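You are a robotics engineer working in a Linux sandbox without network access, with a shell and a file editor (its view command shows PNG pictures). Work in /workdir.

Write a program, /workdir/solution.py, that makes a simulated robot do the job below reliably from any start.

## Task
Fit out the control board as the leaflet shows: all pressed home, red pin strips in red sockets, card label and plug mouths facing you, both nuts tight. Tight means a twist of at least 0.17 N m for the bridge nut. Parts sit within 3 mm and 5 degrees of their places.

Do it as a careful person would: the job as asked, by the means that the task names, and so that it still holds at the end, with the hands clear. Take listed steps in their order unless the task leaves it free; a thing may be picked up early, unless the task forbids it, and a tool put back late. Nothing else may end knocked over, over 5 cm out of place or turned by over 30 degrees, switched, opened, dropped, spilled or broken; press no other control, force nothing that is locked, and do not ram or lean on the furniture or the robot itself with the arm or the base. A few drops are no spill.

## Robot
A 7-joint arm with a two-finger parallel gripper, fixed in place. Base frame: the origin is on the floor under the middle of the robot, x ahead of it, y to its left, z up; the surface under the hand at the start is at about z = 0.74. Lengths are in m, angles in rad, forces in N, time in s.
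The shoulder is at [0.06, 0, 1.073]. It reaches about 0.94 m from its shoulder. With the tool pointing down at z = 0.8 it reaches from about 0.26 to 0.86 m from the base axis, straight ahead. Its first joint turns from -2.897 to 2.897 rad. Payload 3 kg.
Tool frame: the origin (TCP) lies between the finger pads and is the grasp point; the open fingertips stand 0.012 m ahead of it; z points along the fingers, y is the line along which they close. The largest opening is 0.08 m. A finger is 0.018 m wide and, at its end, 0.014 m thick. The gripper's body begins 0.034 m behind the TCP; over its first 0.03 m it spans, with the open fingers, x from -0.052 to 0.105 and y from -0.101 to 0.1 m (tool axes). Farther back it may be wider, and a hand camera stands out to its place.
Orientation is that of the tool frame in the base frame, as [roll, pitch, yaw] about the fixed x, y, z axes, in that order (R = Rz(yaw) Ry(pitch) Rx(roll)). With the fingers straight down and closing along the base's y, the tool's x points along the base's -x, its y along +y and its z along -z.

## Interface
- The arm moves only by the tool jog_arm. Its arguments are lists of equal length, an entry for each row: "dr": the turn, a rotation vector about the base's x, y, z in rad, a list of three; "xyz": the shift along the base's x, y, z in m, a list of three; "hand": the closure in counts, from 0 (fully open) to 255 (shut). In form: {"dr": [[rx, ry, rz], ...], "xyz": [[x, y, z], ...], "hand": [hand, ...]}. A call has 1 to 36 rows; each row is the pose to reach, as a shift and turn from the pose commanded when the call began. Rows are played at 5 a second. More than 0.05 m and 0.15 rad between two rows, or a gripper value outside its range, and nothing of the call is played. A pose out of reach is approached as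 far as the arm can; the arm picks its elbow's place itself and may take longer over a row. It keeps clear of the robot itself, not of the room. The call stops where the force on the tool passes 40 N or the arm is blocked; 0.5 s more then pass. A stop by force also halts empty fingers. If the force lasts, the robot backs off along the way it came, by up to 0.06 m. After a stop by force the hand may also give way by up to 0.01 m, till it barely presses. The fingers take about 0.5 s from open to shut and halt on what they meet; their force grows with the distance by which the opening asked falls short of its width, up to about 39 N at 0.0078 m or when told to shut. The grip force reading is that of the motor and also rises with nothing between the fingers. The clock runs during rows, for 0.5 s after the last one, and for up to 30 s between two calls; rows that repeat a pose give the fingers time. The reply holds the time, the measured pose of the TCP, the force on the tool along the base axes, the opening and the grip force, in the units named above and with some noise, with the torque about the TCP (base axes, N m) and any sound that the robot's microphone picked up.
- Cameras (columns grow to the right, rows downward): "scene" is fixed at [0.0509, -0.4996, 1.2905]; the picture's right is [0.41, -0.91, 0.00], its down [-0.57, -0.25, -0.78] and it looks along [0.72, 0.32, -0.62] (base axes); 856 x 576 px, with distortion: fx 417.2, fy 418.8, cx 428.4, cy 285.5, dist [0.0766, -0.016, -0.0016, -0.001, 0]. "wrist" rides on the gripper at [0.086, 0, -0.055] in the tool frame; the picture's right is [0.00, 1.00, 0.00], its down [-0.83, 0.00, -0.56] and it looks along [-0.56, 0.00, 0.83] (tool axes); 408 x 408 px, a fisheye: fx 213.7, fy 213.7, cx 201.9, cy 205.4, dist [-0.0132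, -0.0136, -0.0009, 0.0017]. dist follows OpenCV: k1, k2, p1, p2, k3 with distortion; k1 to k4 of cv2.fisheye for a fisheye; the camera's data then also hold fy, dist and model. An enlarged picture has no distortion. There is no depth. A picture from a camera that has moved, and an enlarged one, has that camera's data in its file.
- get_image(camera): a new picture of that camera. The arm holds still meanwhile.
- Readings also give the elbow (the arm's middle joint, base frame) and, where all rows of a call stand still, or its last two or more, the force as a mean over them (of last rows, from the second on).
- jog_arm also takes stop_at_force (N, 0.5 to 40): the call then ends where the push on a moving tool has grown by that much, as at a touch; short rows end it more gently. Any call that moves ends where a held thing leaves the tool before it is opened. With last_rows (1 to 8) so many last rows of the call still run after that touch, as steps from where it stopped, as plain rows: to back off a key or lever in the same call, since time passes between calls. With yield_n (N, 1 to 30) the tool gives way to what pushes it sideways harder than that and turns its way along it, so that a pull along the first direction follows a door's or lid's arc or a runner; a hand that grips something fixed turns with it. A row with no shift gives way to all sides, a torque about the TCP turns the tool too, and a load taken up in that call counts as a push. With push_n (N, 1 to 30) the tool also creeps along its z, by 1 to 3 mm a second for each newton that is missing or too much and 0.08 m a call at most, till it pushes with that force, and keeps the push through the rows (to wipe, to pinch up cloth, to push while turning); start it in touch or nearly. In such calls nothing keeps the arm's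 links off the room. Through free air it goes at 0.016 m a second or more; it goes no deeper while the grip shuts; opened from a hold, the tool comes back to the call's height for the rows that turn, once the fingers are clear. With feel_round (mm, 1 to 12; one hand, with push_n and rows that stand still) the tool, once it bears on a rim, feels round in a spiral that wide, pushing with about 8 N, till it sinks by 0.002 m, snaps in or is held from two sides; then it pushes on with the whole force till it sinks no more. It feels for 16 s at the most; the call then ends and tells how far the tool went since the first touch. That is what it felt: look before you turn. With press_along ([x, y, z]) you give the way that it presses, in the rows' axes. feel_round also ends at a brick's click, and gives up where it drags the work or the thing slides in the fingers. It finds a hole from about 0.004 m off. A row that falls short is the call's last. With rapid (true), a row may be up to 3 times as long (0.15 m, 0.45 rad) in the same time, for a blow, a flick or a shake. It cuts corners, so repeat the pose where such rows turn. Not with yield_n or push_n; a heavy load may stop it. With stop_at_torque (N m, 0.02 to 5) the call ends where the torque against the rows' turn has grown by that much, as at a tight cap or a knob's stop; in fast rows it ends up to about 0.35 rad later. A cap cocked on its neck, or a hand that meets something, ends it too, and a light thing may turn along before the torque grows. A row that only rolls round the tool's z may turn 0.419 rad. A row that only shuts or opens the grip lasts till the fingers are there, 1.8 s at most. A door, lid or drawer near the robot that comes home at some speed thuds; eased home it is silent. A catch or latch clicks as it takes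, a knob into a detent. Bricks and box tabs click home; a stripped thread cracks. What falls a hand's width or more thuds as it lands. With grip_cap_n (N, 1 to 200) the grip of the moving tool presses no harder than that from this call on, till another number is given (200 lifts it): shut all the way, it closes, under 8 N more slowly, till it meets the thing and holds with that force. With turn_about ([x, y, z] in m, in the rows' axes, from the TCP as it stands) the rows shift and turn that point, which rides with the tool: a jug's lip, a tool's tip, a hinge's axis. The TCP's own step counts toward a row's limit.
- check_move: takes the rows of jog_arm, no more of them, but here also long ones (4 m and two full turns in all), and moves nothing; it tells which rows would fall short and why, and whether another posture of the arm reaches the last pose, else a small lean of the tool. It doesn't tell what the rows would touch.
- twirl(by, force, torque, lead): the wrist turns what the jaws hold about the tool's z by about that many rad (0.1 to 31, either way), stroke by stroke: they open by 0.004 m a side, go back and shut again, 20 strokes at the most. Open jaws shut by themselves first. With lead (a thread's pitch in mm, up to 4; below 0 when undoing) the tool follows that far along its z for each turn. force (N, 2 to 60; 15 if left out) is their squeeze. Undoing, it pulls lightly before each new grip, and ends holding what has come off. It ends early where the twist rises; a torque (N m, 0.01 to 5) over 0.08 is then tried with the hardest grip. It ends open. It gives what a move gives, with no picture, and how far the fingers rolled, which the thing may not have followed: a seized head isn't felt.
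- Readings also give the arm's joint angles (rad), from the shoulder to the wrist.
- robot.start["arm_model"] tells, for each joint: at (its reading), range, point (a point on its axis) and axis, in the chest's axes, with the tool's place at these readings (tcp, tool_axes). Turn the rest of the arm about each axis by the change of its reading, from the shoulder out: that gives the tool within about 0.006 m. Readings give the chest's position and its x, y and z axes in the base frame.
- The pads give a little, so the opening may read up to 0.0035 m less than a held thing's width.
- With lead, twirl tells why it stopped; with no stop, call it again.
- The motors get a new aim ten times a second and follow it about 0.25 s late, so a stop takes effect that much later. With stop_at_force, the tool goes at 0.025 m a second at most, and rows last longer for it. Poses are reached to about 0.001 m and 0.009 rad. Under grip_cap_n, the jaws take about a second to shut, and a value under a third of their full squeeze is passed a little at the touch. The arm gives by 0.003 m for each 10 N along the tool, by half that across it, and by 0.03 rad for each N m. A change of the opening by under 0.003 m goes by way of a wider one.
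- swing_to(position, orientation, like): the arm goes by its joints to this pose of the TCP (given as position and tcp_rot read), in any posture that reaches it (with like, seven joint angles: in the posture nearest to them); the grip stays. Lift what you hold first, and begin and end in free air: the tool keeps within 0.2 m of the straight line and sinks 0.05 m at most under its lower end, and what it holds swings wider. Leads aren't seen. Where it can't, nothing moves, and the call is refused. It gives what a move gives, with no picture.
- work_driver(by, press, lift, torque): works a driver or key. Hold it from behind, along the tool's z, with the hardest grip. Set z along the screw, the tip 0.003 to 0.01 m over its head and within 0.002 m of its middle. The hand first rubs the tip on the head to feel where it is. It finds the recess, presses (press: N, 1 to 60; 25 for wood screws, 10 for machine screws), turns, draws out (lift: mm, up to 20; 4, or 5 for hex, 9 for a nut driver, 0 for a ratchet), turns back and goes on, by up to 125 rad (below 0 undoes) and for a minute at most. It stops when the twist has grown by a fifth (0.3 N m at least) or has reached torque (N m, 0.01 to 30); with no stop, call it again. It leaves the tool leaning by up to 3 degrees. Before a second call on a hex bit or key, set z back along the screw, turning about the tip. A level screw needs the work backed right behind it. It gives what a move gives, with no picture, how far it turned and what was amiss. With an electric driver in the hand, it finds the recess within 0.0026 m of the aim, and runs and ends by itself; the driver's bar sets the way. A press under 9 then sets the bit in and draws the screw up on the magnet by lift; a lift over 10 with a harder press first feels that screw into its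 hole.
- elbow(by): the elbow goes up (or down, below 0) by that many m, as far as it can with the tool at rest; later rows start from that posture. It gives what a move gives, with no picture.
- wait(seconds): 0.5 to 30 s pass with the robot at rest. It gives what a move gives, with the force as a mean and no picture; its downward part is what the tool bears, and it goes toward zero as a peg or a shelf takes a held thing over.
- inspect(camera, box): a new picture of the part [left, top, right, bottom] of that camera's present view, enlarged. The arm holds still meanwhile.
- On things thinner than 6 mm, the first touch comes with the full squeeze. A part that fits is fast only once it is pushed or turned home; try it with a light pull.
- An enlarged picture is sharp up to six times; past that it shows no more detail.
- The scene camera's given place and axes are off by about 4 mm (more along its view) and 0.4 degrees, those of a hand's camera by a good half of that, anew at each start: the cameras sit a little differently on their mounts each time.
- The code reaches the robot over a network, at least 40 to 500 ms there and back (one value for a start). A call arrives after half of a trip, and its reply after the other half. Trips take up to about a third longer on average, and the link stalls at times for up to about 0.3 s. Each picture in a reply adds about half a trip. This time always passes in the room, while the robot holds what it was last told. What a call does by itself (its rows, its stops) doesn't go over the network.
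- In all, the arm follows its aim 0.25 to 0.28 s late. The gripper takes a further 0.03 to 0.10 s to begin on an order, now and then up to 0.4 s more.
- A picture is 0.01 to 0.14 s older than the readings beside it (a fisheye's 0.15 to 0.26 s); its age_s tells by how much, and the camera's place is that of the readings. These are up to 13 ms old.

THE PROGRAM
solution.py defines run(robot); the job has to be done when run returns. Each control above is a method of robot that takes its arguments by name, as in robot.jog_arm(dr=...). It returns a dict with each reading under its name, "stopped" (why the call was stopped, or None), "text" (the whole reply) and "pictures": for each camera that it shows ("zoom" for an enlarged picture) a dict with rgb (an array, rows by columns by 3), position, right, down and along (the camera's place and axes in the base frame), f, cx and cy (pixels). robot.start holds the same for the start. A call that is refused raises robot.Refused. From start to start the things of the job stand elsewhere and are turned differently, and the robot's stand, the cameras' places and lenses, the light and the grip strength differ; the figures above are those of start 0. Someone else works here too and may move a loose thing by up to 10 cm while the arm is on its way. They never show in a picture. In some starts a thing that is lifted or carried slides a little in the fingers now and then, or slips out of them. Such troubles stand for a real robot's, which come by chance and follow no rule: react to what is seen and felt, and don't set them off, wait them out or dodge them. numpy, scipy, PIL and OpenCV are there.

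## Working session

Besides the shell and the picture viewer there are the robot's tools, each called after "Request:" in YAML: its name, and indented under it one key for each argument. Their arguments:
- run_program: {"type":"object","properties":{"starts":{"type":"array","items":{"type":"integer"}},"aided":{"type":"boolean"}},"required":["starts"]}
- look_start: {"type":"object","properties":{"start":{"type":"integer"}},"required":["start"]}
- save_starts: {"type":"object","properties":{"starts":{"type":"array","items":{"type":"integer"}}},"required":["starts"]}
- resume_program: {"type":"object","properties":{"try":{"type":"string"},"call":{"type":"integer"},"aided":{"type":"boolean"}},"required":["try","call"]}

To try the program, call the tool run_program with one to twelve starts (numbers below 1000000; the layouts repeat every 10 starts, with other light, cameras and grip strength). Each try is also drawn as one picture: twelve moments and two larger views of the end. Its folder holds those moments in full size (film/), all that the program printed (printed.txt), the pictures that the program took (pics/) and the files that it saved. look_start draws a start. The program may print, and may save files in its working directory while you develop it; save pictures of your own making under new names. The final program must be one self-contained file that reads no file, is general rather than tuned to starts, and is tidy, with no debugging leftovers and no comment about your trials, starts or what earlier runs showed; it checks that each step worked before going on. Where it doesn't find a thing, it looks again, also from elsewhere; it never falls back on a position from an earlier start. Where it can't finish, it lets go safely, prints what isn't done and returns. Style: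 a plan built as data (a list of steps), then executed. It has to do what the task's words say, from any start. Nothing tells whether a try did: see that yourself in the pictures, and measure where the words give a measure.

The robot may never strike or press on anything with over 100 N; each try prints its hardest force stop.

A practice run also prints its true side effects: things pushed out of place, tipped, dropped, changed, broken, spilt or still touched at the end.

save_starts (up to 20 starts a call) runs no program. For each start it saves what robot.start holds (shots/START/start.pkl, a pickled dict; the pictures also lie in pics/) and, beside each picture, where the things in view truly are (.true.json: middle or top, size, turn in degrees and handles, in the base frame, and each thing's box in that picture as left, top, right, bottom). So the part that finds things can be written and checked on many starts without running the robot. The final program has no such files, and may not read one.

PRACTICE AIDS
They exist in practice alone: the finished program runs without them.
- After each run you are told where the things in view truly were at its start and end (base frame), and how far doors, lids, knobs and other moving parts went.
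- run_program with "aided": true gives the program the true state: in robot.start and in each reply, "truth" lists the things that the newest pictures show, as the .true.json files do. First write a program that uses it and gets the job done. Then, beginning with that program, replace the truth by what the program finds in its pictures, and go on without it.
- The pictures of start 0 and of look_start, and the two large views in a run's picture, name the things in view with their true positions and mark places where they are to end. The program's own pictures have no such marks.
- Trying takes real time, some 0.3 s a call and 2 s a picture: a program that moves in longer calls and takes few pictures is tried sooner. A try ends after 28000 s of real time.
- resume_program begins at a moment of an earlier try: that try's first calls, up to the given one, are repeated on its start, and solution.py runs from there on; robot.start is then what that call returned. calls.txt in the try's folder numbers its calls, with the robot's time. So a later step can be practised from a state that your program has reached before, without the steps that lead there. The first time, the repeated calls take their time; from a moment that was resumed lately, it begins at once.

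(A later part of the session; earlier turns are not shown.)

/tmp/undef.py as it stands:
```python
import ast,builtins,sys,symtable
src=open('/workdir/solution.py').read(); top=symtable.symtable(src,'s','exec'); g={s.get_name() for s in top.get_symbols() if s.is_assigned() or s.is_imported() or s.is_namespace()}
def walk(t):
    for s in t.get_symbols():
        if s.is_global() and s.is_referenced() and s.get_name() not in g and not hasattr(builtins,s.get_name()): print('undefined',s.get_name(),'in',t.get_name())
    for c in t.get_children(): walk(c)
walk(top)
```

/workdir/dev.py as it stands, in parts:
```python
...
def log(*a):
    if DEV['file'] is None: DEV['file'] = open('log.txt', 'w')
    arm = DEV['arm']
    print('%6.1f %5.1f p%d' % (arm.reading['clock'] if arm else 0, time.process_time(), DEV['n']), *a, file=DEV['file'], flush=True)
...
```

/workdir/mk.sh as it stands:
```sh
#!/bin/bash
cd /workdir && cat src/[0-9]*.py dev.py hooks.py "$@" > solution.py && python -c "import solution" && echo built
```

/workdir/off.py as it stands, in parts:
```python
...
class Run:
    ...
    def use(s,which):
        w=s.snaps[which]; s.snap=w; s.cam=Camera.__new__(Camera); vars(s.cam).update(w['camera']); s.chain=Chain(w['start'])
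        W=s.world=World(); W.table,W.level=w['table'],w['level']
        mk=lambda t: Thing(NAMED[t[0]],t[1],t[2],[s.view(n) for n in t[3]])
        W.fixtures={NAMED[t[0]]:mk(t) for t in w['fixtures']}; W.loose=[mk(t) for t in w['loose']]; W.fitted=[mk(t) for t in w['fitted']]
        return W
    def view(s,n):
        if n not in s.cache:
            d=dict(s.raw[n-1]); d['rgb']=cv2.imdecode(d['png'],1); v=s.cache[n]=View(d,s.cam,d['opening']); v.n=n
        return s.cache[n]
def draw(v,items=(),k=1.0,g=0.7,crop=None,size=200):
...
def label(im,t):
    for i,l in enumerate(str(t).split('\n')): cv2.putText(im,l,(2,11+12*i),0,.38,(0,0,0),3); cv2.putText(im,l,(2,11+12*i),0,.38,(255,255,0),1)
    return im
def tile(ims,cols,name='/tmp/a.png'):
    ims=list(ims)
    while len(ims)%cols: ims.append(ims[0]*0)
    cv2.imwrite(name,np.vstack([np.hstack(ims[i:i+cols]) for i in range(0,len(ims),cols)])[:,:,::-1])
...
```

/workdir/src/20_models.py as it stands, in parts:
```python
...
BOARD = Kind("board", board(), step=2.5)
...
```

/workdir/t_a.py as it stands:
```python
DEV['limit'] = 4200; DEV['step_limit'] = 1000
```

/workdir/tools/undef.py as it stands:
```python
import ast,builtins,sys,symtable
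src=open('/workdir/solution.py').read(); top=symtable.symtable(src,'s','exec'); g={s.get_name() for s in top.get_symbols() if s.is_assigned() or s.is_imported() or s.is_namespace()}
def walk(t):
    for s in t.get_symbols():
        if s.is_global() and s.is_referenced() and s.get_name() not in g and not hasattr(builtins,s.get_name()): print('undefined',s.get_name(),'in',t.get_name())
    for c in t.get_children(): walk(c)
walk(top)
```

```bash
cd /workdir; (L=0 python /tmp/p1.py 0 1 2 3 4 | grep -v MOVE > /tmp/pA.txt &  L=0 python /tmp/p1.py 5 6 7 8 9 | grep -v MOVE > /tmp/pB.txt; wait); cat /tmp/pA.txt /tmp/pB.txt | cut -c1-170
```

```text
0
   15s
   blue d:tab[x p47>48 a51 c5.2] 0s
   gold d:tab[x p33>33 a81 c4.0] 0s
   red fu:hol[x p50>-36 a20 c8.3] 2s
   blue f:hol[x p52>-36 a18 c8.8] 1s
   yellow:drag[ 723. -147.][21. 21.] tab[x p-13>-12 a34 c3.7] hol[x p51>-36 a18 c8.1] 3s
   plug:tab[x p-24>-24 a186 c2.7] 0s
1
   32s
   blue d:tab[x p-8>-9 a115 c2.6] 0s
   gold d:tab[x p-18>-18 a92 c3.4] 1s
   gold d:tab[y p-37>54 a34 c10.8] 23s
   red fu:tab[x p2>0 a49 c2.8] hol[x p51>-33 a16 c8.5] 2s
   blue f:tab[x p-1>9 a38 c3.1] hol[x p51>-33 a16 c8.5] 2s
   yellow:drag[ 542. -140.][  5. -20.] hol[x p-32>51 a22 c8.4] 2s
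   plug:tab[y p-28>-27 a194 c2.9] 0s
2
   12s
   blue d:tab[y p39>39 a68 c4.3] 0s
   blue d:tab[x p44>44 a26 c5.2] tab[x p55>-39 a42 c8.1] 1s
   red fu:hol[x p51>-36 a22 c7.4] 0s
   blue f:tab[x p33>30 a17 c5.5] hol[x p51>-36 a16 c7.9] 2s
   yellow:drag[ 553. -283.][12. 43.] tab[x p-0>0 a50 c2.8] hol[x p51>-36 a16 c7.9] 7s
   plug:tab[y p-7>-6 a184 c2.1] 0s
   radio :NONE  0s
3
   8s
   gold d:tab[x p-0>0 a125 c2.2] 1s
   red fu:tab[x p1>0 a20 c3.7] hol[x p51>-33 a16 c8.5] 2s
   blue f:hol[x p51>-33 a24 c7.9] 1s
   yellow:tab[x p20>18 a27 c4.6] hol[x p51>-33 a16 c8.5] 3s
   plug:tab[x p-1>0 a195 c1.7] 1s
4
   15s
   blue d:tab[x p0>-0 a125 c2.2] 1s
   blue d:tab[y p-15>-15 a84 c3.0] 0s
   blue d:tab[y p-24>-24 a68 c3.8] 0s
   blue d:tab[x p51>51 a872 c9.8 skew0 side18] 4s
   red fu:tab[z p-1>-1 a354 c6.0 skew0 side16] hol[x p51>-36 a16 c7.9] 6s
   blue f:tab[x p2>0 a49 c2.8] hol[x p51>-36 a16 c7.9] 1s
   yellow:hol[x p50>-36 a18 c8.4] 1s
   plug:tab[x p-31>54 a138 c7.4] 1s
   relay:tab[x p-34>54 a199 c5.6] 1s
5
   22s
   blue d:tab[x p1>1 a32 c3.4] tab[x p-34>54 a52 c9.0] 4s
   gold d:tab[x p36>36 a80 c4.2] 1s
   gold d:tab[y p42>42 a64 c4.5] 0s
   red fu:tab[x p2>0 a49 c2.9] hol[x p51>-36 a16 c7.9] 2s
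   blue f:tab[x p2>0 a50 c2.8] hol[x p51>-36 a16 c7.9] 3s
   yellow:drag[ 791. -224.][ 26. -15.] tab[x p-1>-0 a49 c2.9] hol[x p-33>51 a18 c8.8] 3s
   plug:tab[x p-0>0 a195 c1.7] 1s
   nut:tab[y p-30>-30 a65 c3.8] 1s
6
   17s
   blue d:tab[y p38>38 a1409 c6.0] 8s
   red fu:tab[x p-0>-0 a50 c2.8] hol[x p51>-36 a16 c7.9] 2s
   blue f:drag[ 767. -245.][21.  0.] tab[x p1>-0 a49 c2.8] hol[x p51>-36 a16 c7.9] 3s
   yellow:tab[x p-0>0 a49 c4.4] hol[x p51>-36 a16 c7.9] 1s
   fan br:tab[y p8>9 a87 c3.4] 1s
   nut:tab[y p-9>-9 a58 c2.7] 1s
7
   7s
   blue d:tab[x p0>-0 a112 c2.4] 0s
   gold d:tab[x p1>-0 a115 c2.3] 0s
   red fu:hol[x p50>-36 a20 c7.9] 0s
   blue f:tab[x p-0>6 a42 c3.0] hol[x p51>-36 a16 c7.9] 1s
   yellow:drag[ 628. -178.][-12. -43.] tab[x p0>0 a49 c2.8] hol[x p51>-36 a16 c7.9] 3s
   nut:tab[x p12>12 a64 c2.8] 1s
8
   9s
   blue d:tab[x p-0>0 a125 c2.2] 0s
   blue d:tab[x p0>-0 a125 c2.3] 0s
   red fu:drag[ 552. -295.][ 0. 30.] tab[x p1>0 a50 c2.8] hol[x p51>-36 a16 c7.9] 2s
   blue f:tab[x p0>0 a49 c2.8] hol[x p51>-36 a16 c7.9] 1s
   yellow:tab[z p-1>0 a10 c6.5] hol[x p51>-36 a16 c7.9] 2s
   plug:tab[x p-19>-18 a160 c2.6] 0s
   nut:tab[y p-5>-6 a68 c2.4] 1s
9
   41s
   red fu:tab[x p-35>-36 a11 c6.7] hol[x p51>-33 a16 c8.5] 1s
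   blue f:tab[x p16>-12 a34 c3.8] hol[x p51>-33 a16 c8.5] 4s
   yellow:tab[x p-1>3 a45 c3.1] hol[x p51>-33 a16 c8.5] 2s
   plug:tab[x p-1>0 a195 c1.7] 0s
   plug:tab[x p-11>-9 a138 c2.3] 0s
   radio :tab[x p-1>-1 a28 c3.3] tab[x p53>-36 a20 c14.0] 31s
   relay:NONE  0s
   fan br:soc[y p0>-0 a56 c2.7] 0s
```

```bash
cd /workdir; kill -- -$(cat /tmp/bash_jobs.1000/47ef63627c7f/pid); pkill -f p2.py; (timeout 400 python -W ignore /tmp/p2.py 1 14 0 9 15 17 | grep --line-buffered -v MOVE > /tmp/pC.txt & timeout 400 python -W ignore /tmp/p2.py 1 6 12 13 | grep --line-buffered -v MOVE > /tmp/pD.txt; wait); cat /tmp/pC.txt /tmp/pD.txt | cut -c1-260
```

```text
radio module x67 tab[y p49>-18 a56 c5.1]t0 soc[y p0>0 a90 c0.0]t0 2s
radio module y113 tab[x p53>-36 a20 c13.5]t24 soc[y p-0>0 a90 c0.0]t0 18s
radio module z180 tab[x p-15>52 a27 c7.2]t113 tab[x p53>-36 a20 c13.8]t24 soc[y p-0>0 a90 c0.0]t0 15s
blue driver x105 tab[y p54>-36 a36 c11.7]t15 soc[y p-0>-0 a110 c0.0]t0 25s
blue driver y97 tab[x p-34>54 a52 c9.0]t9 soc[y p0>-0 a110 c0.0]t0 1s
blue driver z180 tab[y p-36>39 a57 c6.7]t105 tab[y p6>6 a84 c2.6]t105 tab[y p-33>51 a44 c11.6]t21 soc[y p-0>0 a110 c0.0]t0 54s
plug x90 tab[y p-24>54 a184 c7.8]t12 soc[y p-0>-0 a223 c0.4]t0 2s
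plug y90 tab[x p54>-36 a97 c7.2]t0 soc[y p-0>-0 a223 c0.4]t0 1s
plug z180 tab[y p-36>54 a96 c6.6]t90 tab[y p-18>54 a169 c9.1]t18 soc[y p-0>-0 a223 c0.4]t0 2s
relay x90 tab[y p-36>54 a294 c4.9]t0 soc[y p0>0 a324 c0.0]t0 2s
relay y90 tab[x p-36>54 a172 c5.2]t0 soc[y p0>-0 a324 c0.0]t0 1s
relay z180 tab[y p-36>54 a263 c5.9]t90 tab[y p0>-0 a288 c1.3]t90 tab[y p-24>54 a294 c7.4]t12 soc[y p0>0 a324 c0.0]t0 3s
nut x90 tab[x p-36>54 a49 c6.3]t0 soc[y p0>0 a70 c0.0]t0 2s
nut y90 tab[x p54>-33 a57 c7.9]t3 soc[y p-0>0 a70 c0.0]t0 1s
red fuse x87 hol[y p51>-36 a119 c5.8]t0 soc[y p3>3 a181 c1.4]t0 1s
red fuse y87 hol[x p51>-33 a16 c8.5]t3 soc[y p-0>-0 a189 c0.6]t0 1s
red fuse z180 tab[y p54>-36 a79 c7.6]t90 hol[y p51>-36 a119 c5.8]t0 soc[y p3>3 a181 c1.4]t0 3s
memory stick x90 hol[y p51>-39 a220 c5.0]t0 soc[y p0>0 a288 c0.0]t0 2s
memory stick y90 tab[x p0>-0 a130 c1.5]t90 hol[x p-30>54 a59 c7.1]t6 soc[y p-0>0 a288 c0.0]t0 2s
memory stick z180 tab[y p-39>51 a216 c6.0]t90 hol[y p51>-39 a220 c5.0]t0 soc[y p-0>0 a288 c0.0]t0 3s
memory card x90 tab[y p0>-0 a324 c1.7]t90 hol[y p51>-39 a130 c6.2]t0 soc[y p0>0 a324 c0.0]t0 3s
memory card y90 tab[x p-0>0 a27 c3.6]t90 tab[x p-1>9 a38 c3.1]t87 tab[x p-0>0 a27 c3.6]t90 tab[x p0>-0 a42 c3.0]t0 soc[y p0>0 a324 c0.0]t0 18s
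memory card z180 tab[y p54>-36 a314 c5.8]t90 hol[y p51>-39 a283 c5.4]t0 soc[y p0>0 a324 c0.0]t0 2s
```

```bash
cd /workdir; ./mk.sh t_a.py; python /tmp/undef.py; timeout 280 python mock.py 2>&1 | tail -8 | cut -c1-200
```

```text
built
The board is fitted out.
203 MB 2170 s 24 cpu 142 pics
```

Request:
run_program:
  starts: [110,115,117,112,113,114,116,119]

```text
start 110: the program ran to its end; ended at 2165 s after 944 calls; force stops 0; side effects: none; picture: runs/036_start110/film.png
truly, at the start (base frame, m): control board middle [0.656, 0.012, 0.77], turned -86.0 degrees; fan bridge middle [0.581, 0.283, 0.761], turned -90.0 degrees; blue stepper driver middle [0.41, 0.199, 0.751], turned -41.0 degrees; blue stepper driver middle [0.881, 0.336, 0.751], turned 78.0 degrees; blue stepper driver middle [0.473, 0.019, 0.751], turned 152.0 degrees; blue stepper driver middle [0.634, 0.207, 0.755], turned 162.0 degrees; gold stepper driver middle [0.433, 0.237, 0.751], turned 89.0 degrees; gold stepper driver middle [0.865, 0.287, 0.751], turned -120.0 degrees; red fuse middle [0.48, -0.031, 0.742], turned 152.0 degrees; blue fuse middle [0.734, -0.468, 0.742], turned -102.0 degrees; yellow fuse middle [0.723, -0.147, 0.742], turned 52.0 degrees; terminal plug middle [0.549, -0.486, 0.751], turned 134.0 degrees; terminal plug middle [0.851, -0.255, 0.751], turned 130.0 degrees; terminal plug middle [0.556, -0.205, 0.755], turned 89.0 degrees; plug-in relay middle [0.441, -0.206, 0.755], turned 69.0 degrees; radio module middle [0.523, 0.099, 0.748], turned -159.0 degrees
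truly, at the end (base frame, m): control board middle [0.656, 0.011, 0.77], turned -86.0 degrees; fan bridge middle [0.696, 0.014, 0.79], turned 94.0 degrees; blue stepper driver middle [0.691, 0.088, 0.765], turned -86.0 degrees; blue stepper driver middle [0.697, -0.001, 0.765], turned -86.0 degrees; blue stepper driver middle [0.695, 0.028, 0.765], turned -86.0 degrees; blue stepper driver middle [0.693, 0.058, 0.765], turned -86.0 degrees; gold stepper driver middle [0.698, -0.032, 0.765], turned -86.0 degrees; gold stepper driver middle [0.7, -0.061, 0.765], turned -86.0 degrees; red fuse middle [0.646, 0.1, 0.764], turned 94.0 degrees; blue fuse middle [0.648, 0.066, 0.764], turned 94.0 degrees; yellow fuse middle [0.65, 0.033, 0.764], turned 94.0 degrees; terminal plug middle [0.606, 0.064, 0.764], turned -86.0 degrees; terminal plug middle [0.608, 0.03, 0.764], turned -86.0 degrees; terminal plug middle [0.604, 0.098, 0.764], turned -86.0 degrees; plug-in relay middle [0.613, -0.008, 0.768], turned 94.0 degrees; radio module middle [0.617, -0.047, 0.763], turned -86.0 degrees
The board is fitted out.
389 MB 2164 s 49 cpu 194 pics

start 115: the program ran to its end; ended at 2183 s after 1001 calls; force stops 0; side effects: none; picture: runs/036_start115/film.png
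truly, at the start (base frame, m): control board middle [0.662, 0.053, 0.77], turned 88.0 degrees; fan bridge middle [0.518, 0.411, 0.759], turned -45.0 degrees; blue stepper driver middle [0.453, 0.206, 0.751], turned -79.0 degrees; blue stepper driver middle [0.809, 0.287, 0.751], turned 172.0 degrees; blue stepper driver middle [0.747, 0.441, 0.755], turned 73.0 degrees; blue stepper driver middle [0.653, 0.398, 0.751], turned -160.0 degrees; gold stepper driver middle [0.784, 0.195, 0.751], turned 125.0 degrees; gold stepper driver middle [0.849, 0.357, 0.751], turned 159.0 degrees; red fuse middle [0.534, 0.032, 0.742], turned 158.0 degrees; blue fuse middle [0.55, -0.384, 0.742], turned -179.0 degrees; yellow fuse middle [0.791, -0.224, 0.742], turned -175.0 degrees; terminal plug middle [0.541, -0.336, 0.755], turned -80.0 degrees; terminal plug middle [0.46, -0.017, 0.751], turned 19.0 degrees; terminal plug middle [0.614, -0.265, 0.755], turned -53.0 degrees; plug-in relay middle [0.511, -0.189, 0.755], turned -29.0 degrees; radio module middle [0.732, -0.327, 0.752], turned -91.0 degrees
truly, at the end (base frame, m): control board middle [0.659, 0.054, 0.77], turned 88.0 degrees; fan bridge middle [0.619, 0.056, 0.79], turned -92.0 degrees; blue stepper driver middle [0.617, 0.011, 0.765], turned 88.0 degrees; gold stepper driver middle [0.621, 0.101, 0.765], turned 88.0 degrees; red fuse middle [0.66, -0.036, 0.764], turned -92.0 degrees; blue fuse middle [0.661, -0.002, 0.764], turned -92.0 degrees; yellow fuse middle [0.662, 0.032, 0.764], turned 88.0 degrees; terminal plug middle [0.702, -0.037, 0.765], turned 88.0 degrees; terminal plug middle [0.703, -0.003, 0.764], turned 88.0 degrees; terminal plug middle [0.704, 0.03, 0.764], turned 88.0 degrees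; plug-in relay middle [0.704, 0.069, 0.768], turned 88.0 degrees; radio module middle [0.703, 0.108, 0.763], turned 88.0 degrees; memory card middle [0.664, 0.142, 0.768], turned 88.0 degrees; memory stick middle [0.708, 0.147, 0.772], turned -92.0 degrees; bridge nut middle [0.615, -0.05, 0.793], turned -73.0 degrees; bridge nut middle [0.623, 0.162, 0.793], turned 45.0 degrees
The board is fitted out.
381 MB 2183 s 56 cpu 197 pics

start 117: the program ran to its end; ended at 2200 s after 1084 calls; force stops 0; side effects: none; picture: runs/036_start117/film.png
truly, at the start (base frame, m): control board middle [0.578, 0.009, 0.77], turned -166.0 degrees; fan bridge middle [0.543, 0.258, 0.76], turned -61.0 degrees; blue stepper driver middle [0.789, 0.334, 0.751], turned 133.0 degrees; blue stepper driver middle [0.722, 0.472, 0.751], turned 33.0 degrees; blue stepper driver middle [0.747, 0.144, 0.751], turned -115.0 degrees; blue stepper driver middle [0.705, 0.373, 0.755], turned 49.0 degrees; gold stepper driver middle [0.609, 0.393, 0.755], turned 2.0 degrees; gold stepper driver middle [0.787, 0.114, 0.751], turned -87.0 degrees; red fuse middle [0.686, -0.184, 0.746], turned -180.0 degrees; blue fuse middle [0.642, -0.353, 0.746], turned -40.0 degrees; yellow fuse middle [0.627, -0.178, 0.746], turned 69.0 degrees; terminal plug middle [0.69, -0.219, 0.755], turned -59.0 degrees; terminal plug middle [0.766, -0.286, 0.755], turned -118.0 degrees; terminal plug middle [0.664, -0.145, 0.751], turned 156.0 degrees; plug-in relay middle [0.684, -0.495, 0.755], turned -116.0 degrees; radio module middle [0.545, -0.178, 0.752], turned -164.0 degrees
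truly, at the end (base frame, m): control board middle [0.576, 0.01, 0.77], turned -165.0 degrees; fan bridge middle [0.585, -0.03, 0.79], turned -165.0 degrees; blue stepper driver middle [0.601, -0.025, 0.765], turned -165.0 degrees; blue stepper driver middle [0.63, -0.018, 0.765], turned -165.0 degrees; blue stepper driver middle [0.572, -0.033, 0.765], turned -165.0 degrees; blue stepper driver middle [0.659, -0.01, 0.765], turned -165.0 degrees; gold stepper driver middle [0.543, -0.04, 0.765], turned -165.0 degrees; gold stepper driver middle [0.513, -0.048, 0.765], turned -165.0 degrees; red fuse middle [0.662, 0.036, 0.764], turned 15.0 degrees; blue fuse middle [0.629, 0.028, 0.764], turned 15.0 degrees; yellow fuse middle [0.596, 0.019, 0.764], turned 15.0 degrees; terminal plug middle [0.619, 0.068, 0.765], turned -166.0 degrees; terminal plug middle [0.652, 0.077, 0.765], turned -165.0 degrees; terminal plug middle [0.586, 0.06, 0.764], turned -165.0 degrees; plug-in relay middle [0.55, 0.048, 0.768], turned 15.0 degrees; radio module middle [0.512, 0.036, 0.763], turned -165.0 degrees
gold driver: the gold driver isn't where it was
nut: stopped in row 13: the held thing left the tool; the commanded pose is now the measured one
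The board is fitted out.
411 MB 2200 s 64 cpu 273 pics

start 112: the program ran to its end; ended at 3752 s after 1969 calls; force stops 0; side effects: none; picture: runs/036_start112/film.png
truly, at the start (base frame, m): control board middle [0.648, 0.103, 0.77], turned -95.0 degrees; fan bridge middle [0.5, 0.123, 0.747], turned 84.0 degrees; blue stepper driver middle [0.736, 0.571, 0.751], turned 19.0 degrees; blue stepper driver middle [0.634, 0.527, 0.751], turned 41.0 degrees; blue stepper driver middle [0.736, 0.528, 0.747], turned 179.0 degrees; blue stepper driver middle [0.754, 0.358, 0.755], turned -133.0 degrees; gold stepper driver middle [0.473, 0.296, 0.751], turned 103.0 degrees; gold stepper driver middle [0.667, 0.432, 0.755], turned 131.0 degrees; red fuse middle [0.401, -0.138, 0.742], turned 145.0 degrees; blue fuse middle [0.771, -0.029, 0.742], turned -139.0 degrees; yellow fuse middle [0.553, -0.283, 0.746], turned 146.0 degrees; terminal plug middle [0.674, -0.127, 0.755], turned 44.0 degrees; terminal plug middle [0.82, -0.204, 0.751], turned 180.0 degrees; terminal plug middle [0.776, 0.038, 0.751], turned 35.0 degrees; plug-in relay middle [0.638, -0.38, 0.755], turned -113.0 degrees; radio module middle [0.543, -0.145, 0.752], turned 117.0 degrees
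truly, at the end (base frame, m): control board middle [0.649, 0.102, 0.77], turned -95.0 degrees; fan bridge middle [0.39, 0.31, 0.747], turned 180.0 degrees; blue stepper driver middle [0.69, 0.114, 0.765], turned -95.0 degrees; blue stepper driver middle [0.693, 0.144, 0.765], turned -95.0 degrees; blue stepper driver middle [0.687, 0.084, 0.765], turned -95.0 degrees; blue stepper driver middle [0.695, 0.174, 0.765], turned -95.0 degrees; gold stepper driver middle [0.682, 0.024, 0.765], turned -95.0 degrees; gold stepper driver middle [0.685, 0.054, 0.765], turned -95.0 degrees; red fuse middle [0.653, 0.193, 0.764], turned 85.0 degrees; blue fuse middle [0.65, 0.159, 0.764], turned 85.0 degrees; yellow fuse middle [0.647, 0.125, 0.764], turned 85.0 degrees; terminal plug middle [0.611, 0.196, 0.765], turned -95.0 degrees; terminal plug middle [0.608, 0.162, 0.764], turned -95.0 degrees; terminal plug middle [0.605, 0.128, 0.764], turned -95.0 degrees; plug-in relay middle [0.603, 0.09, 0.768], turned 85.0 degrees; radio module middle [0.602, 0.051, 0.763], turned -95.0 degrees
blue driver: the blue driver isn't where it was
yellow fuse: no way to take hold of it
fan bridge: the board isn't where it was
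fan bridge: the board isn't where it was
fan bridge: the board isn't where it was
fan bridge: the board isn't where it was
fan bridge: the board isn't where it was
fan bridge: the board isn't where it was
fan bridge: the board isn't where it was
fan bridge: the board isn't where it was
SKIPPED fan bridge
nut: the board isn't where it was
The board is fitted out.
434 MB 3752 s 154 cpu 598 pics

start 113: the program ran to its end; ended at 2764 s after 1232 calls; force stops 2, the hardest at 40 N; side effects: none; picture: runs/036_start113/film.png
truly, at the start (base frame, m): control board middle [0.669, -0.002, 0.77], turned -86.0 degrees; fan bridge middle [0.518, 0.321, 0.758], turned -28.0 degrees; blue stepper driver middle [0.555, 0.147, 0.751], turned 0.0 degrees; blue stepper driver middle [0.737, 0.302, 0.758], turned -132.0 degrees; blue stepper driver middle [0.784, 0.09, 0.751], turned -14.0 degrees; blue stepper driver middle [0.675, 0.459, 0.751], turned 69.0 degrees; gold stepper driver middle [0.555, -0.01, 0.751], turned -131.0 degrees; gold stepper driver middle [0.558, 0.107, 0.751], turned 117.0 degrees; red fuse middle [0.624, -0.207, 0.746], turned 70.0 degrees; blue fuse middle [0.451, -0.243, 0.742], turned 139.0 degrees; yellow fuse middle [0.822, -0.304, 0.742], turned -47.0 degrees; terminal plug middle [0.768, -0.228, 0.755], turned -75.0 degrees; terminal plug middle [0.504, -0.305, 0.751], turned -27.0 degrees; terminal plug middle [0.622, -0.249, 0.755], turned 33.0 degrees; plug-in relay middle [0.404, -0.327, 0.755], turned -146.0 degrees; radio module middle [0.633, -0.475, 0.748], turned 4.0 degrees
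truly, at the end (base frame, m): control board middle [0.669, -0.002, 0.77], turned -87.0 degrees; fan bridge middle [0.708, 0.0, 0.79], turned 93.0 degrees; blue stepper driver middle [0.708, 0.015, 0.765], turned -87.0 degrees; blue stepper driver middle [0.71, -0.015, 0.765], turned -87.0 degrees; blue stepper driver middle [0.706, 0.045, 0.765], turned -86.0 degrees; gold stepper driver middle [0.713, -0.075, 0.765], turned -86.0 degrees; gold stepper driver middle [0.712, -0.045, 0.765], turned -87.0 degrees; red fuse middle [0.659, 0.087, 0.764], turned 93.0 degrees; blue fuse middle [0.661, 0.053, 0.764], turned -87.0 degrees; yellow fuse middle [0.664, 0.02, 0.764], turned 93.0 degrees; terminal plug middle [0.622, 0.017, 0.764], turned -86.0 degrees; terminal plug middle [0.62, 0.051, 0.764], turned -86.0 degrees; terminal plug middle [0.617, 0.085, 0.764], turned -86.0 degrees; plug-in relay middle [0.626, -0.021, 0.768], turned 93.0 degrees; radio module middle [0.63, -0.06, 0.763], turned -87.0 degrees; memory card middle [0.672, -0.091, 0.768], turned -86.0 degrees
blue driver: it is caught in its tray
gold driver: stopped in row 1: the force on the tool passed its limit at 40 N (the readings are from after the stop); the commanded pose is now the measured one
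plug: the plug isn't where it was
memory stick: the board isn't where it was
The board is fitted out.
414 MB 2763 s 75 cpu 315 pics

start 114: the program ran to its end; ended at 2682 s after 1241 calls; force stops 1, the hardest at 40 N; side effects: none; picture: runs/036_start114/film.png
truly, at the start (base frame, m): control board middle [0.684, 0.05, 0.77], turned -90.0 degrees; fan bridge middle [0.546, 0.304, 0.76], turned -87.0 degrees; blue stepper driver middle [0.735, 0.231, 0.755], turned 53.0 degrees; blue stepper driver middle [0.867, 0.355, 0.751], turned 33.0 degrees; blue stepper driver middle [0.82, 0.323, 0.751], turned -42.0 degrees; blue stepper driver middle [0.703, 0.535, 0.751], turned 61.0 degrees; gold stepper driver middle [0.536, 0.11, 0.751], turned 139.0 degrees; gold stepper driver middle [0.687, 0.296, 0.755], turned -143.0 degrees; red fuse middle [0.731, -0.09, 0.742], turned 96.0 degrees; blue fuse middle [0.505, 0.011, 0.742], turned -122.0 degrees; yellow fuse middle [0.546, -0.055, 0.742], turned -34.0 degrees; terminal plug middle [0.438, -0.015, 0.751], turned 130.0 degrees; terminal plug middle [0.617, -0.143, 0.75], turned -92.0 degrees; terminal plug middle [0.678, -0.144, 0.755], turned -120.0 degrees; plug-in relay middle [0.648, -0.409, 0.748], turned -178.0 degrees; radio module middle [0.478, -0.39, 0.748], turned -71.0 degrees
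truly, at the end (base frame, m): control board middle [0.686, 0.049, 0.77], turned -89.0 degrees; fan bridge middle [0.727, 0.05, 0.79], turned 91.0 degrees; gold stepper driver middle [0.727, -0.025, 0.765], turned -89.0 degrees; red fuse middle [0.681, 0.14, 0.764], turned 91.0 degrees; blue fuse middle [0.682, 0.106, 0.764], turned 91.0 degrees; yellow fuse middle [0.682, 0.072, 0.764], turned 91.0 degrees; terminal plug middle [0.64, 0.105, 0.764], turned -89.0 degrees; terminal plug middle [0.64, 0.071, 0.764], turned -90.0 degrees; terminal plug middle [0.639, 0.139, 0.764], turned -89.0 degrees; plug-in relay middle [0.643, 0.033, 0.768], turned 91.0 degrees; radio module middle [0.645, -0.006, 0.762], turned -89.0 degrees; memory card middle [0.685, -0.039, 0.768], turned -89.0 degrees; memory stick middle [0.641, -0.045, 0.772], turned -90.0 degrees; bridge nut middle [0.725, 0.156, 0.793], turned 87.0 degrees; bridge nut middle [0.728, -0.056, 0.793], turned 114.0 degrees; control board fittings tray middle [0.653, -0.237, 0.748], turned -90.0 degrees
blue driver: the blue driver isn't where it was
memory card: the board isn't where it was
The board is fitted out.
437 MB 2682 s 79 cpu 311 pics

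start 116: the program ran to its end; ended at 3164 s after 1564 calls; force stops 0; side effects: none; picture: runs/036_start116/film.png
truly, at the start (base frame, m): control board middle [0.519, -0.033, 0.77], turned 4.0 degrees; fan bridge middle [0.506, 0.215, 0.754], turned -89.0 degrees; blue stepper driver middle [0.83, 0.311, 0.751], turned 131.0 degrees; blue stepper driver middle [0.742, -0.008, 0.751], turned 14.0 degrees; blue stepper driver middle [0.749, 0.114, 0.751], turned -155.0 degrees; blue stepper driver middle [0.718, 0.166, 0.757], turned -22.0 degrees; gold stepper driver middle [0.594, 0.234, 0.755], turned -134.0 degrees; gold stepper driver middle [0.622, 0.375, 0.755], turned -173.0 degrees; red fuse middle [0.719, 0.051, 0.742], turned 98.0 degrees; blue fuse middle [0.767, -0.245, 0.742], turned -173.0 degrees; yellow fuse middle [0.718, -0.147, 0.742], turned -94.0 degrees; terminal plug middle [0.523, -0.38, 0.755], turned -57.0 degrees; terminal plug middle [0.659, 0.08, 0.751], turned -112.0 degrees; terminal plug middle [0.667, -0.307, 0.755], turned 176.0 degrees; plug-in relay middle [0.64, 0.125, 0.755], turned -41.0 degrees; radio module middle [0.512, -0.236, 0.753], turned 104.0 degrees
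truly, at the end (base frame, m): control board middle [0.521, -0.036, 0.77], turned 3.0 degrees; fan bridge middle [0.519, 0.004, 0.79], turned 4.0 degrees; blue stepper driver middle [0.474, 0.002, 0.765], turned 3.0 degrees; red fuse middle [0.432, -0.045, 0.764], turned -177.0 degrees; blue fuse middle [0.465, -0.043, 0.764], turned -177.0 degrees; yellow fuse middle [0.499, -0.041, 0.764], turned -177.0 degrees; terminal plug middle [0.502, -0.083, 0.764], turned 3.0 degrees; terminal plug middle [0.468, -0.085, 0.764], turned 3.0 degrees; terminal plug middle [0.434, -0.087, 0.764], turned 4.0 degrees; plug-in relay middle [0.54, -0.079, 0.768], turned -177.0 degrees; radio module middle [0.578, -0.074, 0.763], turned 3.0 degrees; memory card middle [0.609, -0.032, 0.768], turned 3.0 degrees; memory stick middle [0.618, -0.076, 0.772], turned -177.0 degrees; bridge nut middle [0.625, 0.011, 0.793], turned -55.0 degrees; bridge nut middle [0.413, -0.002, 0.793], turned 92.0 degrees; control board leaflet middle [0.906, 0.013, 0.873], turned -89.0 degrees
blue driver: the blue driver isn't where it was
plug: the plug isn't where it was
memory card: the memory card doesn't sit right in the fingers
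fan bridge: stopped in row 2: the held thing left the tool; the commanded pose is now the measured one
fan bridge: the board isn't where it was
fan bridge: the board isn't where it was
nut: stopped in row 17: the held thing left the tool; the commanded pose is now the measured one
nut: stopped in row 8: the held thing left the tool; the commanded pose is now the measured one
The board is fitted out.
412 MB 3164 s 135 cpu 482 pics

start 119: the program ran to its end; ended at 3007 s after 1374 calls; force stops 3, the hardest at 40 N; side effects: none; picture: runs/036_start119/film.png
truly, at the start (base frame, m): control board middle [0.661, 0.048, 0.77], turned -90.0 degrees; fan bridge middle [0.469, 0.402, 0.747], turned -98.0 degrees; blue stepper driver middle [0.728, 0.435, 0.755], turned -22.0 degrees; blue stepper driver middle [0.568, 0.357, 0.755], turned 66.0 degrees; blue stepper driver middle [0.66, 0.345, 0.755], turned 91.0 degrees; blue stepper driver middle [0.716, 0.393, 0.755], turned 77.0 degrees; gold stepper driver middle [0.655, 0.383, 0.755], turned 97.0 degrees; gold stepper driver middle [0.495, 0.087, 0.751], turned 136.0 degrees; red fuse middle [0.866, -0.275, 0.742], turned 24.0 degrees; blue fuse middle [0.536, -0.29, 0.75], turned 91.0 degrees; yellow fuse middle [0.695, -0.277, 0.746], turned -83.0 degrees; terminal plug middle [0.618, -0.138, 0.755], turned -69.0 degrees; terminal plug middle [0.559, 0.055, 0.751], turned 92.0 degrees; terminal plug middle [0.771, -0.076, 0.751], turned 61.0 degrees; plug-in relay middle [0.508, -0.131, 0.755], turned 153.0 degrees; radio module middle [0.746, -0.388, 0.75], turned -4.0 degrees
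truly, at the end (base frame, m): control board middle [0.662, 0.047, 0.77], turned -90.0 degrees; fan bridge middle [0.702, 0.046, 0.79], turned 90.0 degrees; blue stepper driver middle [0.703, 0.092, 0.765], turned -90.0 degrees; gold stepper driver middle [0.702, 0.002, 0.765], turned -90.0 degrees; red fuse middle [0.659, 0.138, 0.764], turned 90.0 degrees; blue fuse middle [0.659, 0.103, 0.764], turned 90.0 degrees; yellow fuse middle [0.659, 0.07, 0.764], turned 90.0 degrees; terminal plug middle [0.617, 0.137, 0.764], turned -90.0 degrees; terminal plug middle [0.617, 0.103, 0.764], turned -90.0 degrees; terminal plug middle [0.617, 0.069, 0.764], turned -90.0 degrees; plug-in relay middle [0.618, 0.032, 0.768], turned -90.0 degrees; radio module middle [0.62, -0.008, 0.763], turned -90.0 degrees; memory card middle [0.66, -0.041, 0.768], turned -90.0 degrees; memory stick middle [0.616, -0.047, 0.772], turned -90.0 degrees; bridge nut middle [0.702, -0.059, 0.793], turned -52.0 degrees; bridge nut middle [0.703, 0.153, 0.793], turned 85.0 degrees
gold driver: the gold driver isn't where it was
yellow fuse: stopped in row 1: the force on the tool passed its limit at 40 N (the readings are from after the stop); the commanded pose is now the measured one
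yellow fuse: not in sight
yellow fuse: not in sight
fan bridge: the board isn't where it was
The board is fitted out.
416 MB 3007 s 113 cpu 359 pics
```

```bash
cd /workdir; for s in 112 113 114 116 119; do echo == $s; grep -n "TROUBLE in check_fixture" runs/036_start$s/log.txt | cut -c1-140; done; echo; grep -n -A22 "STEP 16" runs/036_start112/log.txt | cut -c1-220; for s in 110 112 113 114 115 116 117 119; do echo == $s; grep " fixture" runs/036_start$s/log.txt | awk '{printf "%s%s,%s ", $6,$10,$11$12$13}'; echo; done
```

```text
== 112
497:2078.1  95.3 p272 TROUBLE in check_fixture the board isn't where it was s513 e0.50 c0.75 l470 dinf
520:2209.1 100.5 p306 TROUBLE in check_fixture the board isn't where it was s536 e0.54 c0.75 l494 dinf
543:2337.3 106.3 p340 TROUBLE in check_fixture the board isn't where it was s566 e0.53 c0.76 l508 dinf
578:2521.7 113.1 p379 TROUBLE in check_fixture the board isn't where it was s548 e0.53 c0.75 l506 dinf
603:2654.9 119.3 p413 TROUBLE in check_fixture the board isn't where it was s455 e0.51 c0.73 l465 dinf
627:2778.2 125.5 p447 TROUBLE in check_fixture the board isn't where it was s442 e0.49 c0.72 l465 dinf
659:2954.2 132.2 p486 TROUBLE in check_fixture the board isn't where it was s490 e0.51 c0.73 l471 dinf
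685:3085.7 138.5 p520 TROUBLE in check_fixture the board isn't where it was s568 e0.51 c0.76 l495 dinf
725:3412.9 145.9 p557 TROUBLE in check_fixture the board isn't where it was s178 e0.68 c0.82 l233 dinf
== 113
407:1840.1  58.4 p239 TROUBLE in check_fixture the board isn't where it was s692 e0.91 c0.82 l374 dinf
== 114
404:1876.0  65.8 p245 TROUBLE in check_fixture the board isn't where it was s805 e0.88 c0.81 l418 dinf
== 116
515:2206.1 103.4 p321 TROUBLE in check_fixture the board isn't where it was s323 e0.55 c0.65 l487 dinf
544:2338.5 109.8 p355 TROUBLE in check_fixture the board isn't where it was s317 e0.52 c0.64 l483 dinf
== 119
494:2422.6 103.2 p310 TROUBLE in check_fixture the board isn't where it was s234 e0.54 c0.59 l524 dinf

485:2036.2  93.9 p266 === STEP 16 fan bridge
486-2043.9  94.0 p267 travel (467.0 93.5 119.2|180.0 0.0 120.0) err 2.3 [-0.08  0.01  0.08 -0.01 -0.01  0.    0.  ]
487-2047.0  94.0 p268 travel (413.0 123.1 120.4|180.0 0.0 120.0) err 2.6 [-0.13  0.01  0.13 -0.01  0.02 -0.   -0.01]
488-2050.4  94.1 p269 travel (482.1 242.8 120.4|180.0 0.0 119.9) err 2.9 [-0.2   0.01  0.2   0.   -0.09 -0.01  0.07]
489-2050.4  94.1 p270 examined fan bridge s3924 e0.89 c0.92 l1779 dinf (499.8 122.7 -0.3|0.2 -0.1 84.1)
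490-2050.4  95.1 p270 MOVE socket fan bridge (499.8 122.7 -0.3|0.2 -0.1 84.1) -> [688.  99.] [y y84 p-0>y85 p-0 a112 w39.7 o54.1 c1.8]
491-2060.7  95.1 p270 travel (496.8 92.8 48.3|-180.0 0.1 -95.9) err 2.5 [-0.08  0.    0.07  0.   -0.08 -0.    0.06]
492-2060.7  95.2 p271  over s1114 e0.94 c0.92 l509 dinf [0.01 0.02 0.  ] no truth
493-2067.2  95.2 p271   off 0.2 -> 1.3 [-0.   0.   0.1]
494-2073.9  95.2 p271  took 39.7 [0.08 0.   0.56]
495-2078.1  95.2 p271 travel (685.4 69.2 91.4|180.0 0.1 -94.6) err 2.6 [-0.08  0.    0.08 -0.   -0.07  0.    0.05]
496-2078.1  95.3 p272  load s813 e0.89 c0.96 l321 dinf [0.   0.   0.42] [813, 813, 813, 116, 116]  no truth
497-2078.1  95.3 p272 TROUBLE in check_fixture the board isn't where it was s513 e0.50 c0.75 l470 dinf
498-2078.1  95.3 p272 TROUBLE in slip_in the board isn't where it was s513 e0.50 c0.75 l470 dinf
499-2078.1  95.3 p272 STEP TROUBLE the board isn't where it was
500-2082.3  95.3 p272  fast? False
501-2096.6  95.4 p272   push 2  [-187.0 -275.6 -0.5|-0.0 -0.1 95.0] d [-0.1  0.1 -2. ] [-0.2 -0.   0.4] 
502-2109.5  95.4 p272 swing [-0.02 -0.    0.03 -0.   -0.01  0.    0.  ]
503-2116.6  95.5 p277 travel (470.0 70.0 360.1|180.0 0.0 180.0) err 2.7 [ 0.35 -0.02 -0.31 -0.01 -0.14  0.02  0.13]
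504-2125.4  95.6 p282 swing [ 0.03 -0.   -0.03 -0.   -0.    0.    0.  ]
505-2131.3  95.7 p287 travel (666.7 -332.4 360.1|180.0 0.0 180.0) err 2.9 [-0.04 -0.    0.04  0.01 -0.01 -0.01  0.  ]
506-2145.2  95.8 p293 swing [-0.02 -0.    0.02 -0.   -0.01 -0.    0.01]
507-2146.3  95.9 p296 swept 273
== 110
e0.84[,0.61-0.1] e0.84[0.28,0.12] e0.86[,0.49-0.24] e0.87[,0.73-0.12] e0.86[,0.11-0.34] e0.83[,0.59-0.03] e0.84[,0.49-0.02] e0.95[,0.33-0.35] e0.94[,0.28-0.32] e0.95[,0.33-0.34] e0.94[,0.65-0.5] e0.92[,0.4-0.59] e0.91[-0.13,-0.39] e0.95[,0.68-0.14] e0.94[,0.67-0.25] e0.95[,0.55-0.45] e0.93[,0.38-0.5] e0.65[,0.12-0.35] e0.85[,0.45-0.13] e0.85[,0.56-0.28] 
== 112
e0.90[-0.41,-0.31] e0.90[-0.06,-0.28] e0.89[-0.19,-0.31] e0.86[,0.53-0.02] e0.87[0.3,0.16] e0.84[,0.43-0.4] e0.83[,0.36-0.35] e0.84[,0.48-0.28] e0.97[-0.44,-0.51] e0.97[-0.59,-0.24] e0.95[-0.39,-0.46] e0.89[,0.47-0.42] e0.86[-0.35,-0.39] e0.84[-0.33,-0.54] e0.91[,0.31-0.34] e0.94[,0.74-0.25] e0.90[,0.5-0.56] e0.88[,0.12-0.53] e0.68[0.29,0.39] e0.68[-1.36,-0.04] 
== 113
e0.82[0.3,0.11] e0.86[0.4,0.11] e0.86[,0.18-0.01] e0.86[0.08,0.03] e0.82[0.36,0.14] e0.82[0.35,0.2] e0.82[0.38,0.36] e0.90[,0.37-0.49] e0.89[,0.15-0.63] e0.92[,0.15-0.67] e0.87[-0.18,-0.13] e0.86[,0.02-0.39] e0.82[-0.56,-0.69] e0.92[0.25,0.09] e0.92[0.32,0.27] e0.93[,0.4-0.1] e0.89[,0.12-0.15] e0.63[-0.13,-0.06] e0.81[-0.15,-0.15] e0.87[,0.3-0.] 
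== 114
e0.83[,0.57-0.26] e0.86[-0.03,-0.16] e0.88[-0.15,-0.48] e0.85[,0.59-0.23] e0.81[,0.25-0.31] e0.82[0.29,0.67] e0.94[,0.02-0.39] e0.89[-0.11,-0.22] e0.91[-0.34,-0.02] e0.88[-0.43,-0.18] e0.88[0.61,0.53] e0.91[0.8,0.18] e0.92[0.84,0.86] e0.88[,0.59-0.15] e0.91[,0.39-0.09] e0.90[,0.27-0.05] e0.62[-0.28,0.87] e0.82[0.24,0.23] e0.89[0.41,0.11] 
== 115
e0.92[-0.36,0.11] e0.90[0.66,0.24] e0.93[0.39,0.27] e0.89[-0.35,-0.14] e0.85[-0.55,-0.1] e0.88[0.43,0.39] e0.97[0.11,0.13] e0.96[0.28,0.14] e0.95[,0.44-0.02] e0.87[0.45,0.17] e0.83[0.12,0.53] e0.84[-0.3,0.53] e0.85[0.34,0.2] e0.95[0.26,0.19] e0.86[0.14,0.29] e0.85[0.5,0.3] e0.66[0.04,0.12] e0.82[-0.3,0.26] e0.80[0.48,0.58] 
== 116
e0.91[-0.12,0.16] e0.92[,0.02-0.03] e0.92[0.23,0.08] e0.92[-0.08,0.11] e0.88[0.22,0.12] e0.88[-0.38,-0.11] e0.94[,0.3-0.26] e0.92[,0.06-0.4] e0.94[-0.1,-0.73] e0.84[-0.1,-0.42] e0.84[-0.26,-0.22] e0.87[,0.21-0.67] e0.85[-0.38,-0.85] e0.92[-0.13,-0.91] e0.89[-0.36,-0.85] e0.84[-0.17,-0.78] e0.56[-0.26,-0.11] e0.86[-0.09,0.04] e0.80[-0.28,0.33] 
== 117
e0.87[,0.05-0.16] e0.94[,0.26-0.2] e0.90[-0.05,0.13] e0.84[-0.56,0.34] e0.83[-0.03,0.13] e0.74[-0.05,0.08] e0.87[0.12,0.07] e0.88[-0.14,-0.33] e0.88[-0.1,-0.56] e0.82[-0.12,-0.5] e0.85[-0.08,-0.64] e0.83[-0.07,-0.61] e0.86[-0.08,-0.7] e0.84[-0.13,-0.83] e0.75[-0.29,-0.31] e0.84[-0.04,-0.55] e0.61[,0.29-0.01] e0.82[-0.23,-0.93] e0.68[0.6,0.19] 
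== 119
e0.82[,0.28-0.18] e0.85[,0.28-0.26] e0.85[,0.19-0.18] e0.87[,0.38-0.05] e0.87[,0.22-0.14] e0.83[,0.16-0.13] e0.82[,0.23-0.02] e0.84[,0.76-0.23] e0.96[-0.6,-0.11] e0.95[-0.61,-0.03] e0.95[-0.53,0.07] e0.95[0.62,0.03] e0.92[0.47,0.05] e0.93[,0.38-0.33] e0.92[,0.53-0.31] e0.94[,0.54-0.11] e0.94[,0.23-0.28] e0.92[,0.27-0.42] e0.92[,0.21-0.08] e0.56[-0.01,-0.25] e0.86[0.19,0.1] e0.92[0.23,0.12] 
```

```bash
cd /workdir; cat > /tmp/cf.py <<'E'
exec(open('/workdir/off.py').read())
ims=[]
for s,n in ((112,272),(112,557),(116,321),(119,310),(113,239),(114,245)):
    r=Run('036_start%d'%s); L=open(r.dir+'/log.txt').read().split('\n')
    t=float(next(l for l in L if ' p%d TROUBLE in check_fix'%n in l).split()[0])
    i=max(i for i,w in enumerate(r.snaps) if w['clock']<=t); W=r.use(i); v=r.view(n); B=W.fixtures[BOARD]
    ims.append(label(cv2.resize(draw(v,[(BOARD.shape,B.T)]),(408,408)),'%d %d'%(s,n)))
tile(ims,3)
E
python /tmp/cf.py; sed -n '/^def outline/,/^def fit_camera/p' src/30_view.py
```

```text
def outline(shape, T, view, screens=()):
    """Visible edge samples: world points, pixels, picture normals, pixels moved per metre, and worth."""
    index, local, worth = shape.edges_seen(apply(inverse(T), view.eye), view.inside(apply(T, shape.edge)))
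    points = apply(T, local)
    seen = view.shows(points, screens)
    index, points = index[seen], points[seen]
    uv = view.pixels(points)
    along = unit(view.pixels(points + 1e-4 * shape.tangent[index] @ T[:3, :3].T) - uv)
    normal = along[:, ::-1] * [-1, 1]
    depth = (points - view.eye) @ view.frame[:3, 2]
    lean = -(normal * (uv - view.centre)).sum(1) / view.f
    rate = np.c_[normal, lean] @ view.frame[:3, :3].T * (view.f / depth)[:, None]
    return points, uv, normal, rate, worth[seen]


def edge_terms(shape, T, view, spread, screens=()):
    """Linearised edge errors: points, pixels per metre, offsets in pixels and robust weights."""
    points, uv, normal, rate, worth = outline(shape, T, view, screens)
    if not len(points):
        return points, rate, np.zeros(0), np.zeros(0)
    spread = max(1.2, spread * view.scale(points.mean(0)))
    offset, clear = view.edge_offsets(uv, normal, spread)
    return points, rate, offset, worth * clear / (1 + (offset / (1.2 * spread)) ** 2)


def stepped(T, about, step):
    return shifted(turned(T, rotmat(step[:3]), about), step[3:6])


def fit(shape, T, views, spreads, give=FREE, axes=np.eye(3), screens=(), anchor=None):
    """Move a shape onto the edges in the views. Springs tie it to the anchor: give is their play in turn and shift."""
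    anchor = T if anchor is None else anchor
    frame = np.kron(np.eye(2), axes)
    spring = frame @ np.diag(1 / np.asarray(give) ** 2) @ frame.T
    for spread in spreads:
        middle = apply(T, shape.middle)
        stretch = np.r_[rotvec(T[:3, :3] @ anchor[:3, :3].T), middle - apply(anchor, shape.middle)]
        normal, pull = spring.copy(), -spring @ stretch
        for view in views:
            points, rate, offset, weight = edge_terms(shape, T, view, spread, screens)
            J = np.c_[np.cross(points - middle, rate), rate]
            normal, pull = normal + J.T @ (J * weight[:, None]), pull + J.T @ (weight * offset)
        T = stepped(T, middle, np.linalg.solve(normal, pull))
    return T


def fit_camera(camera, shape, T, views, spreads):
```

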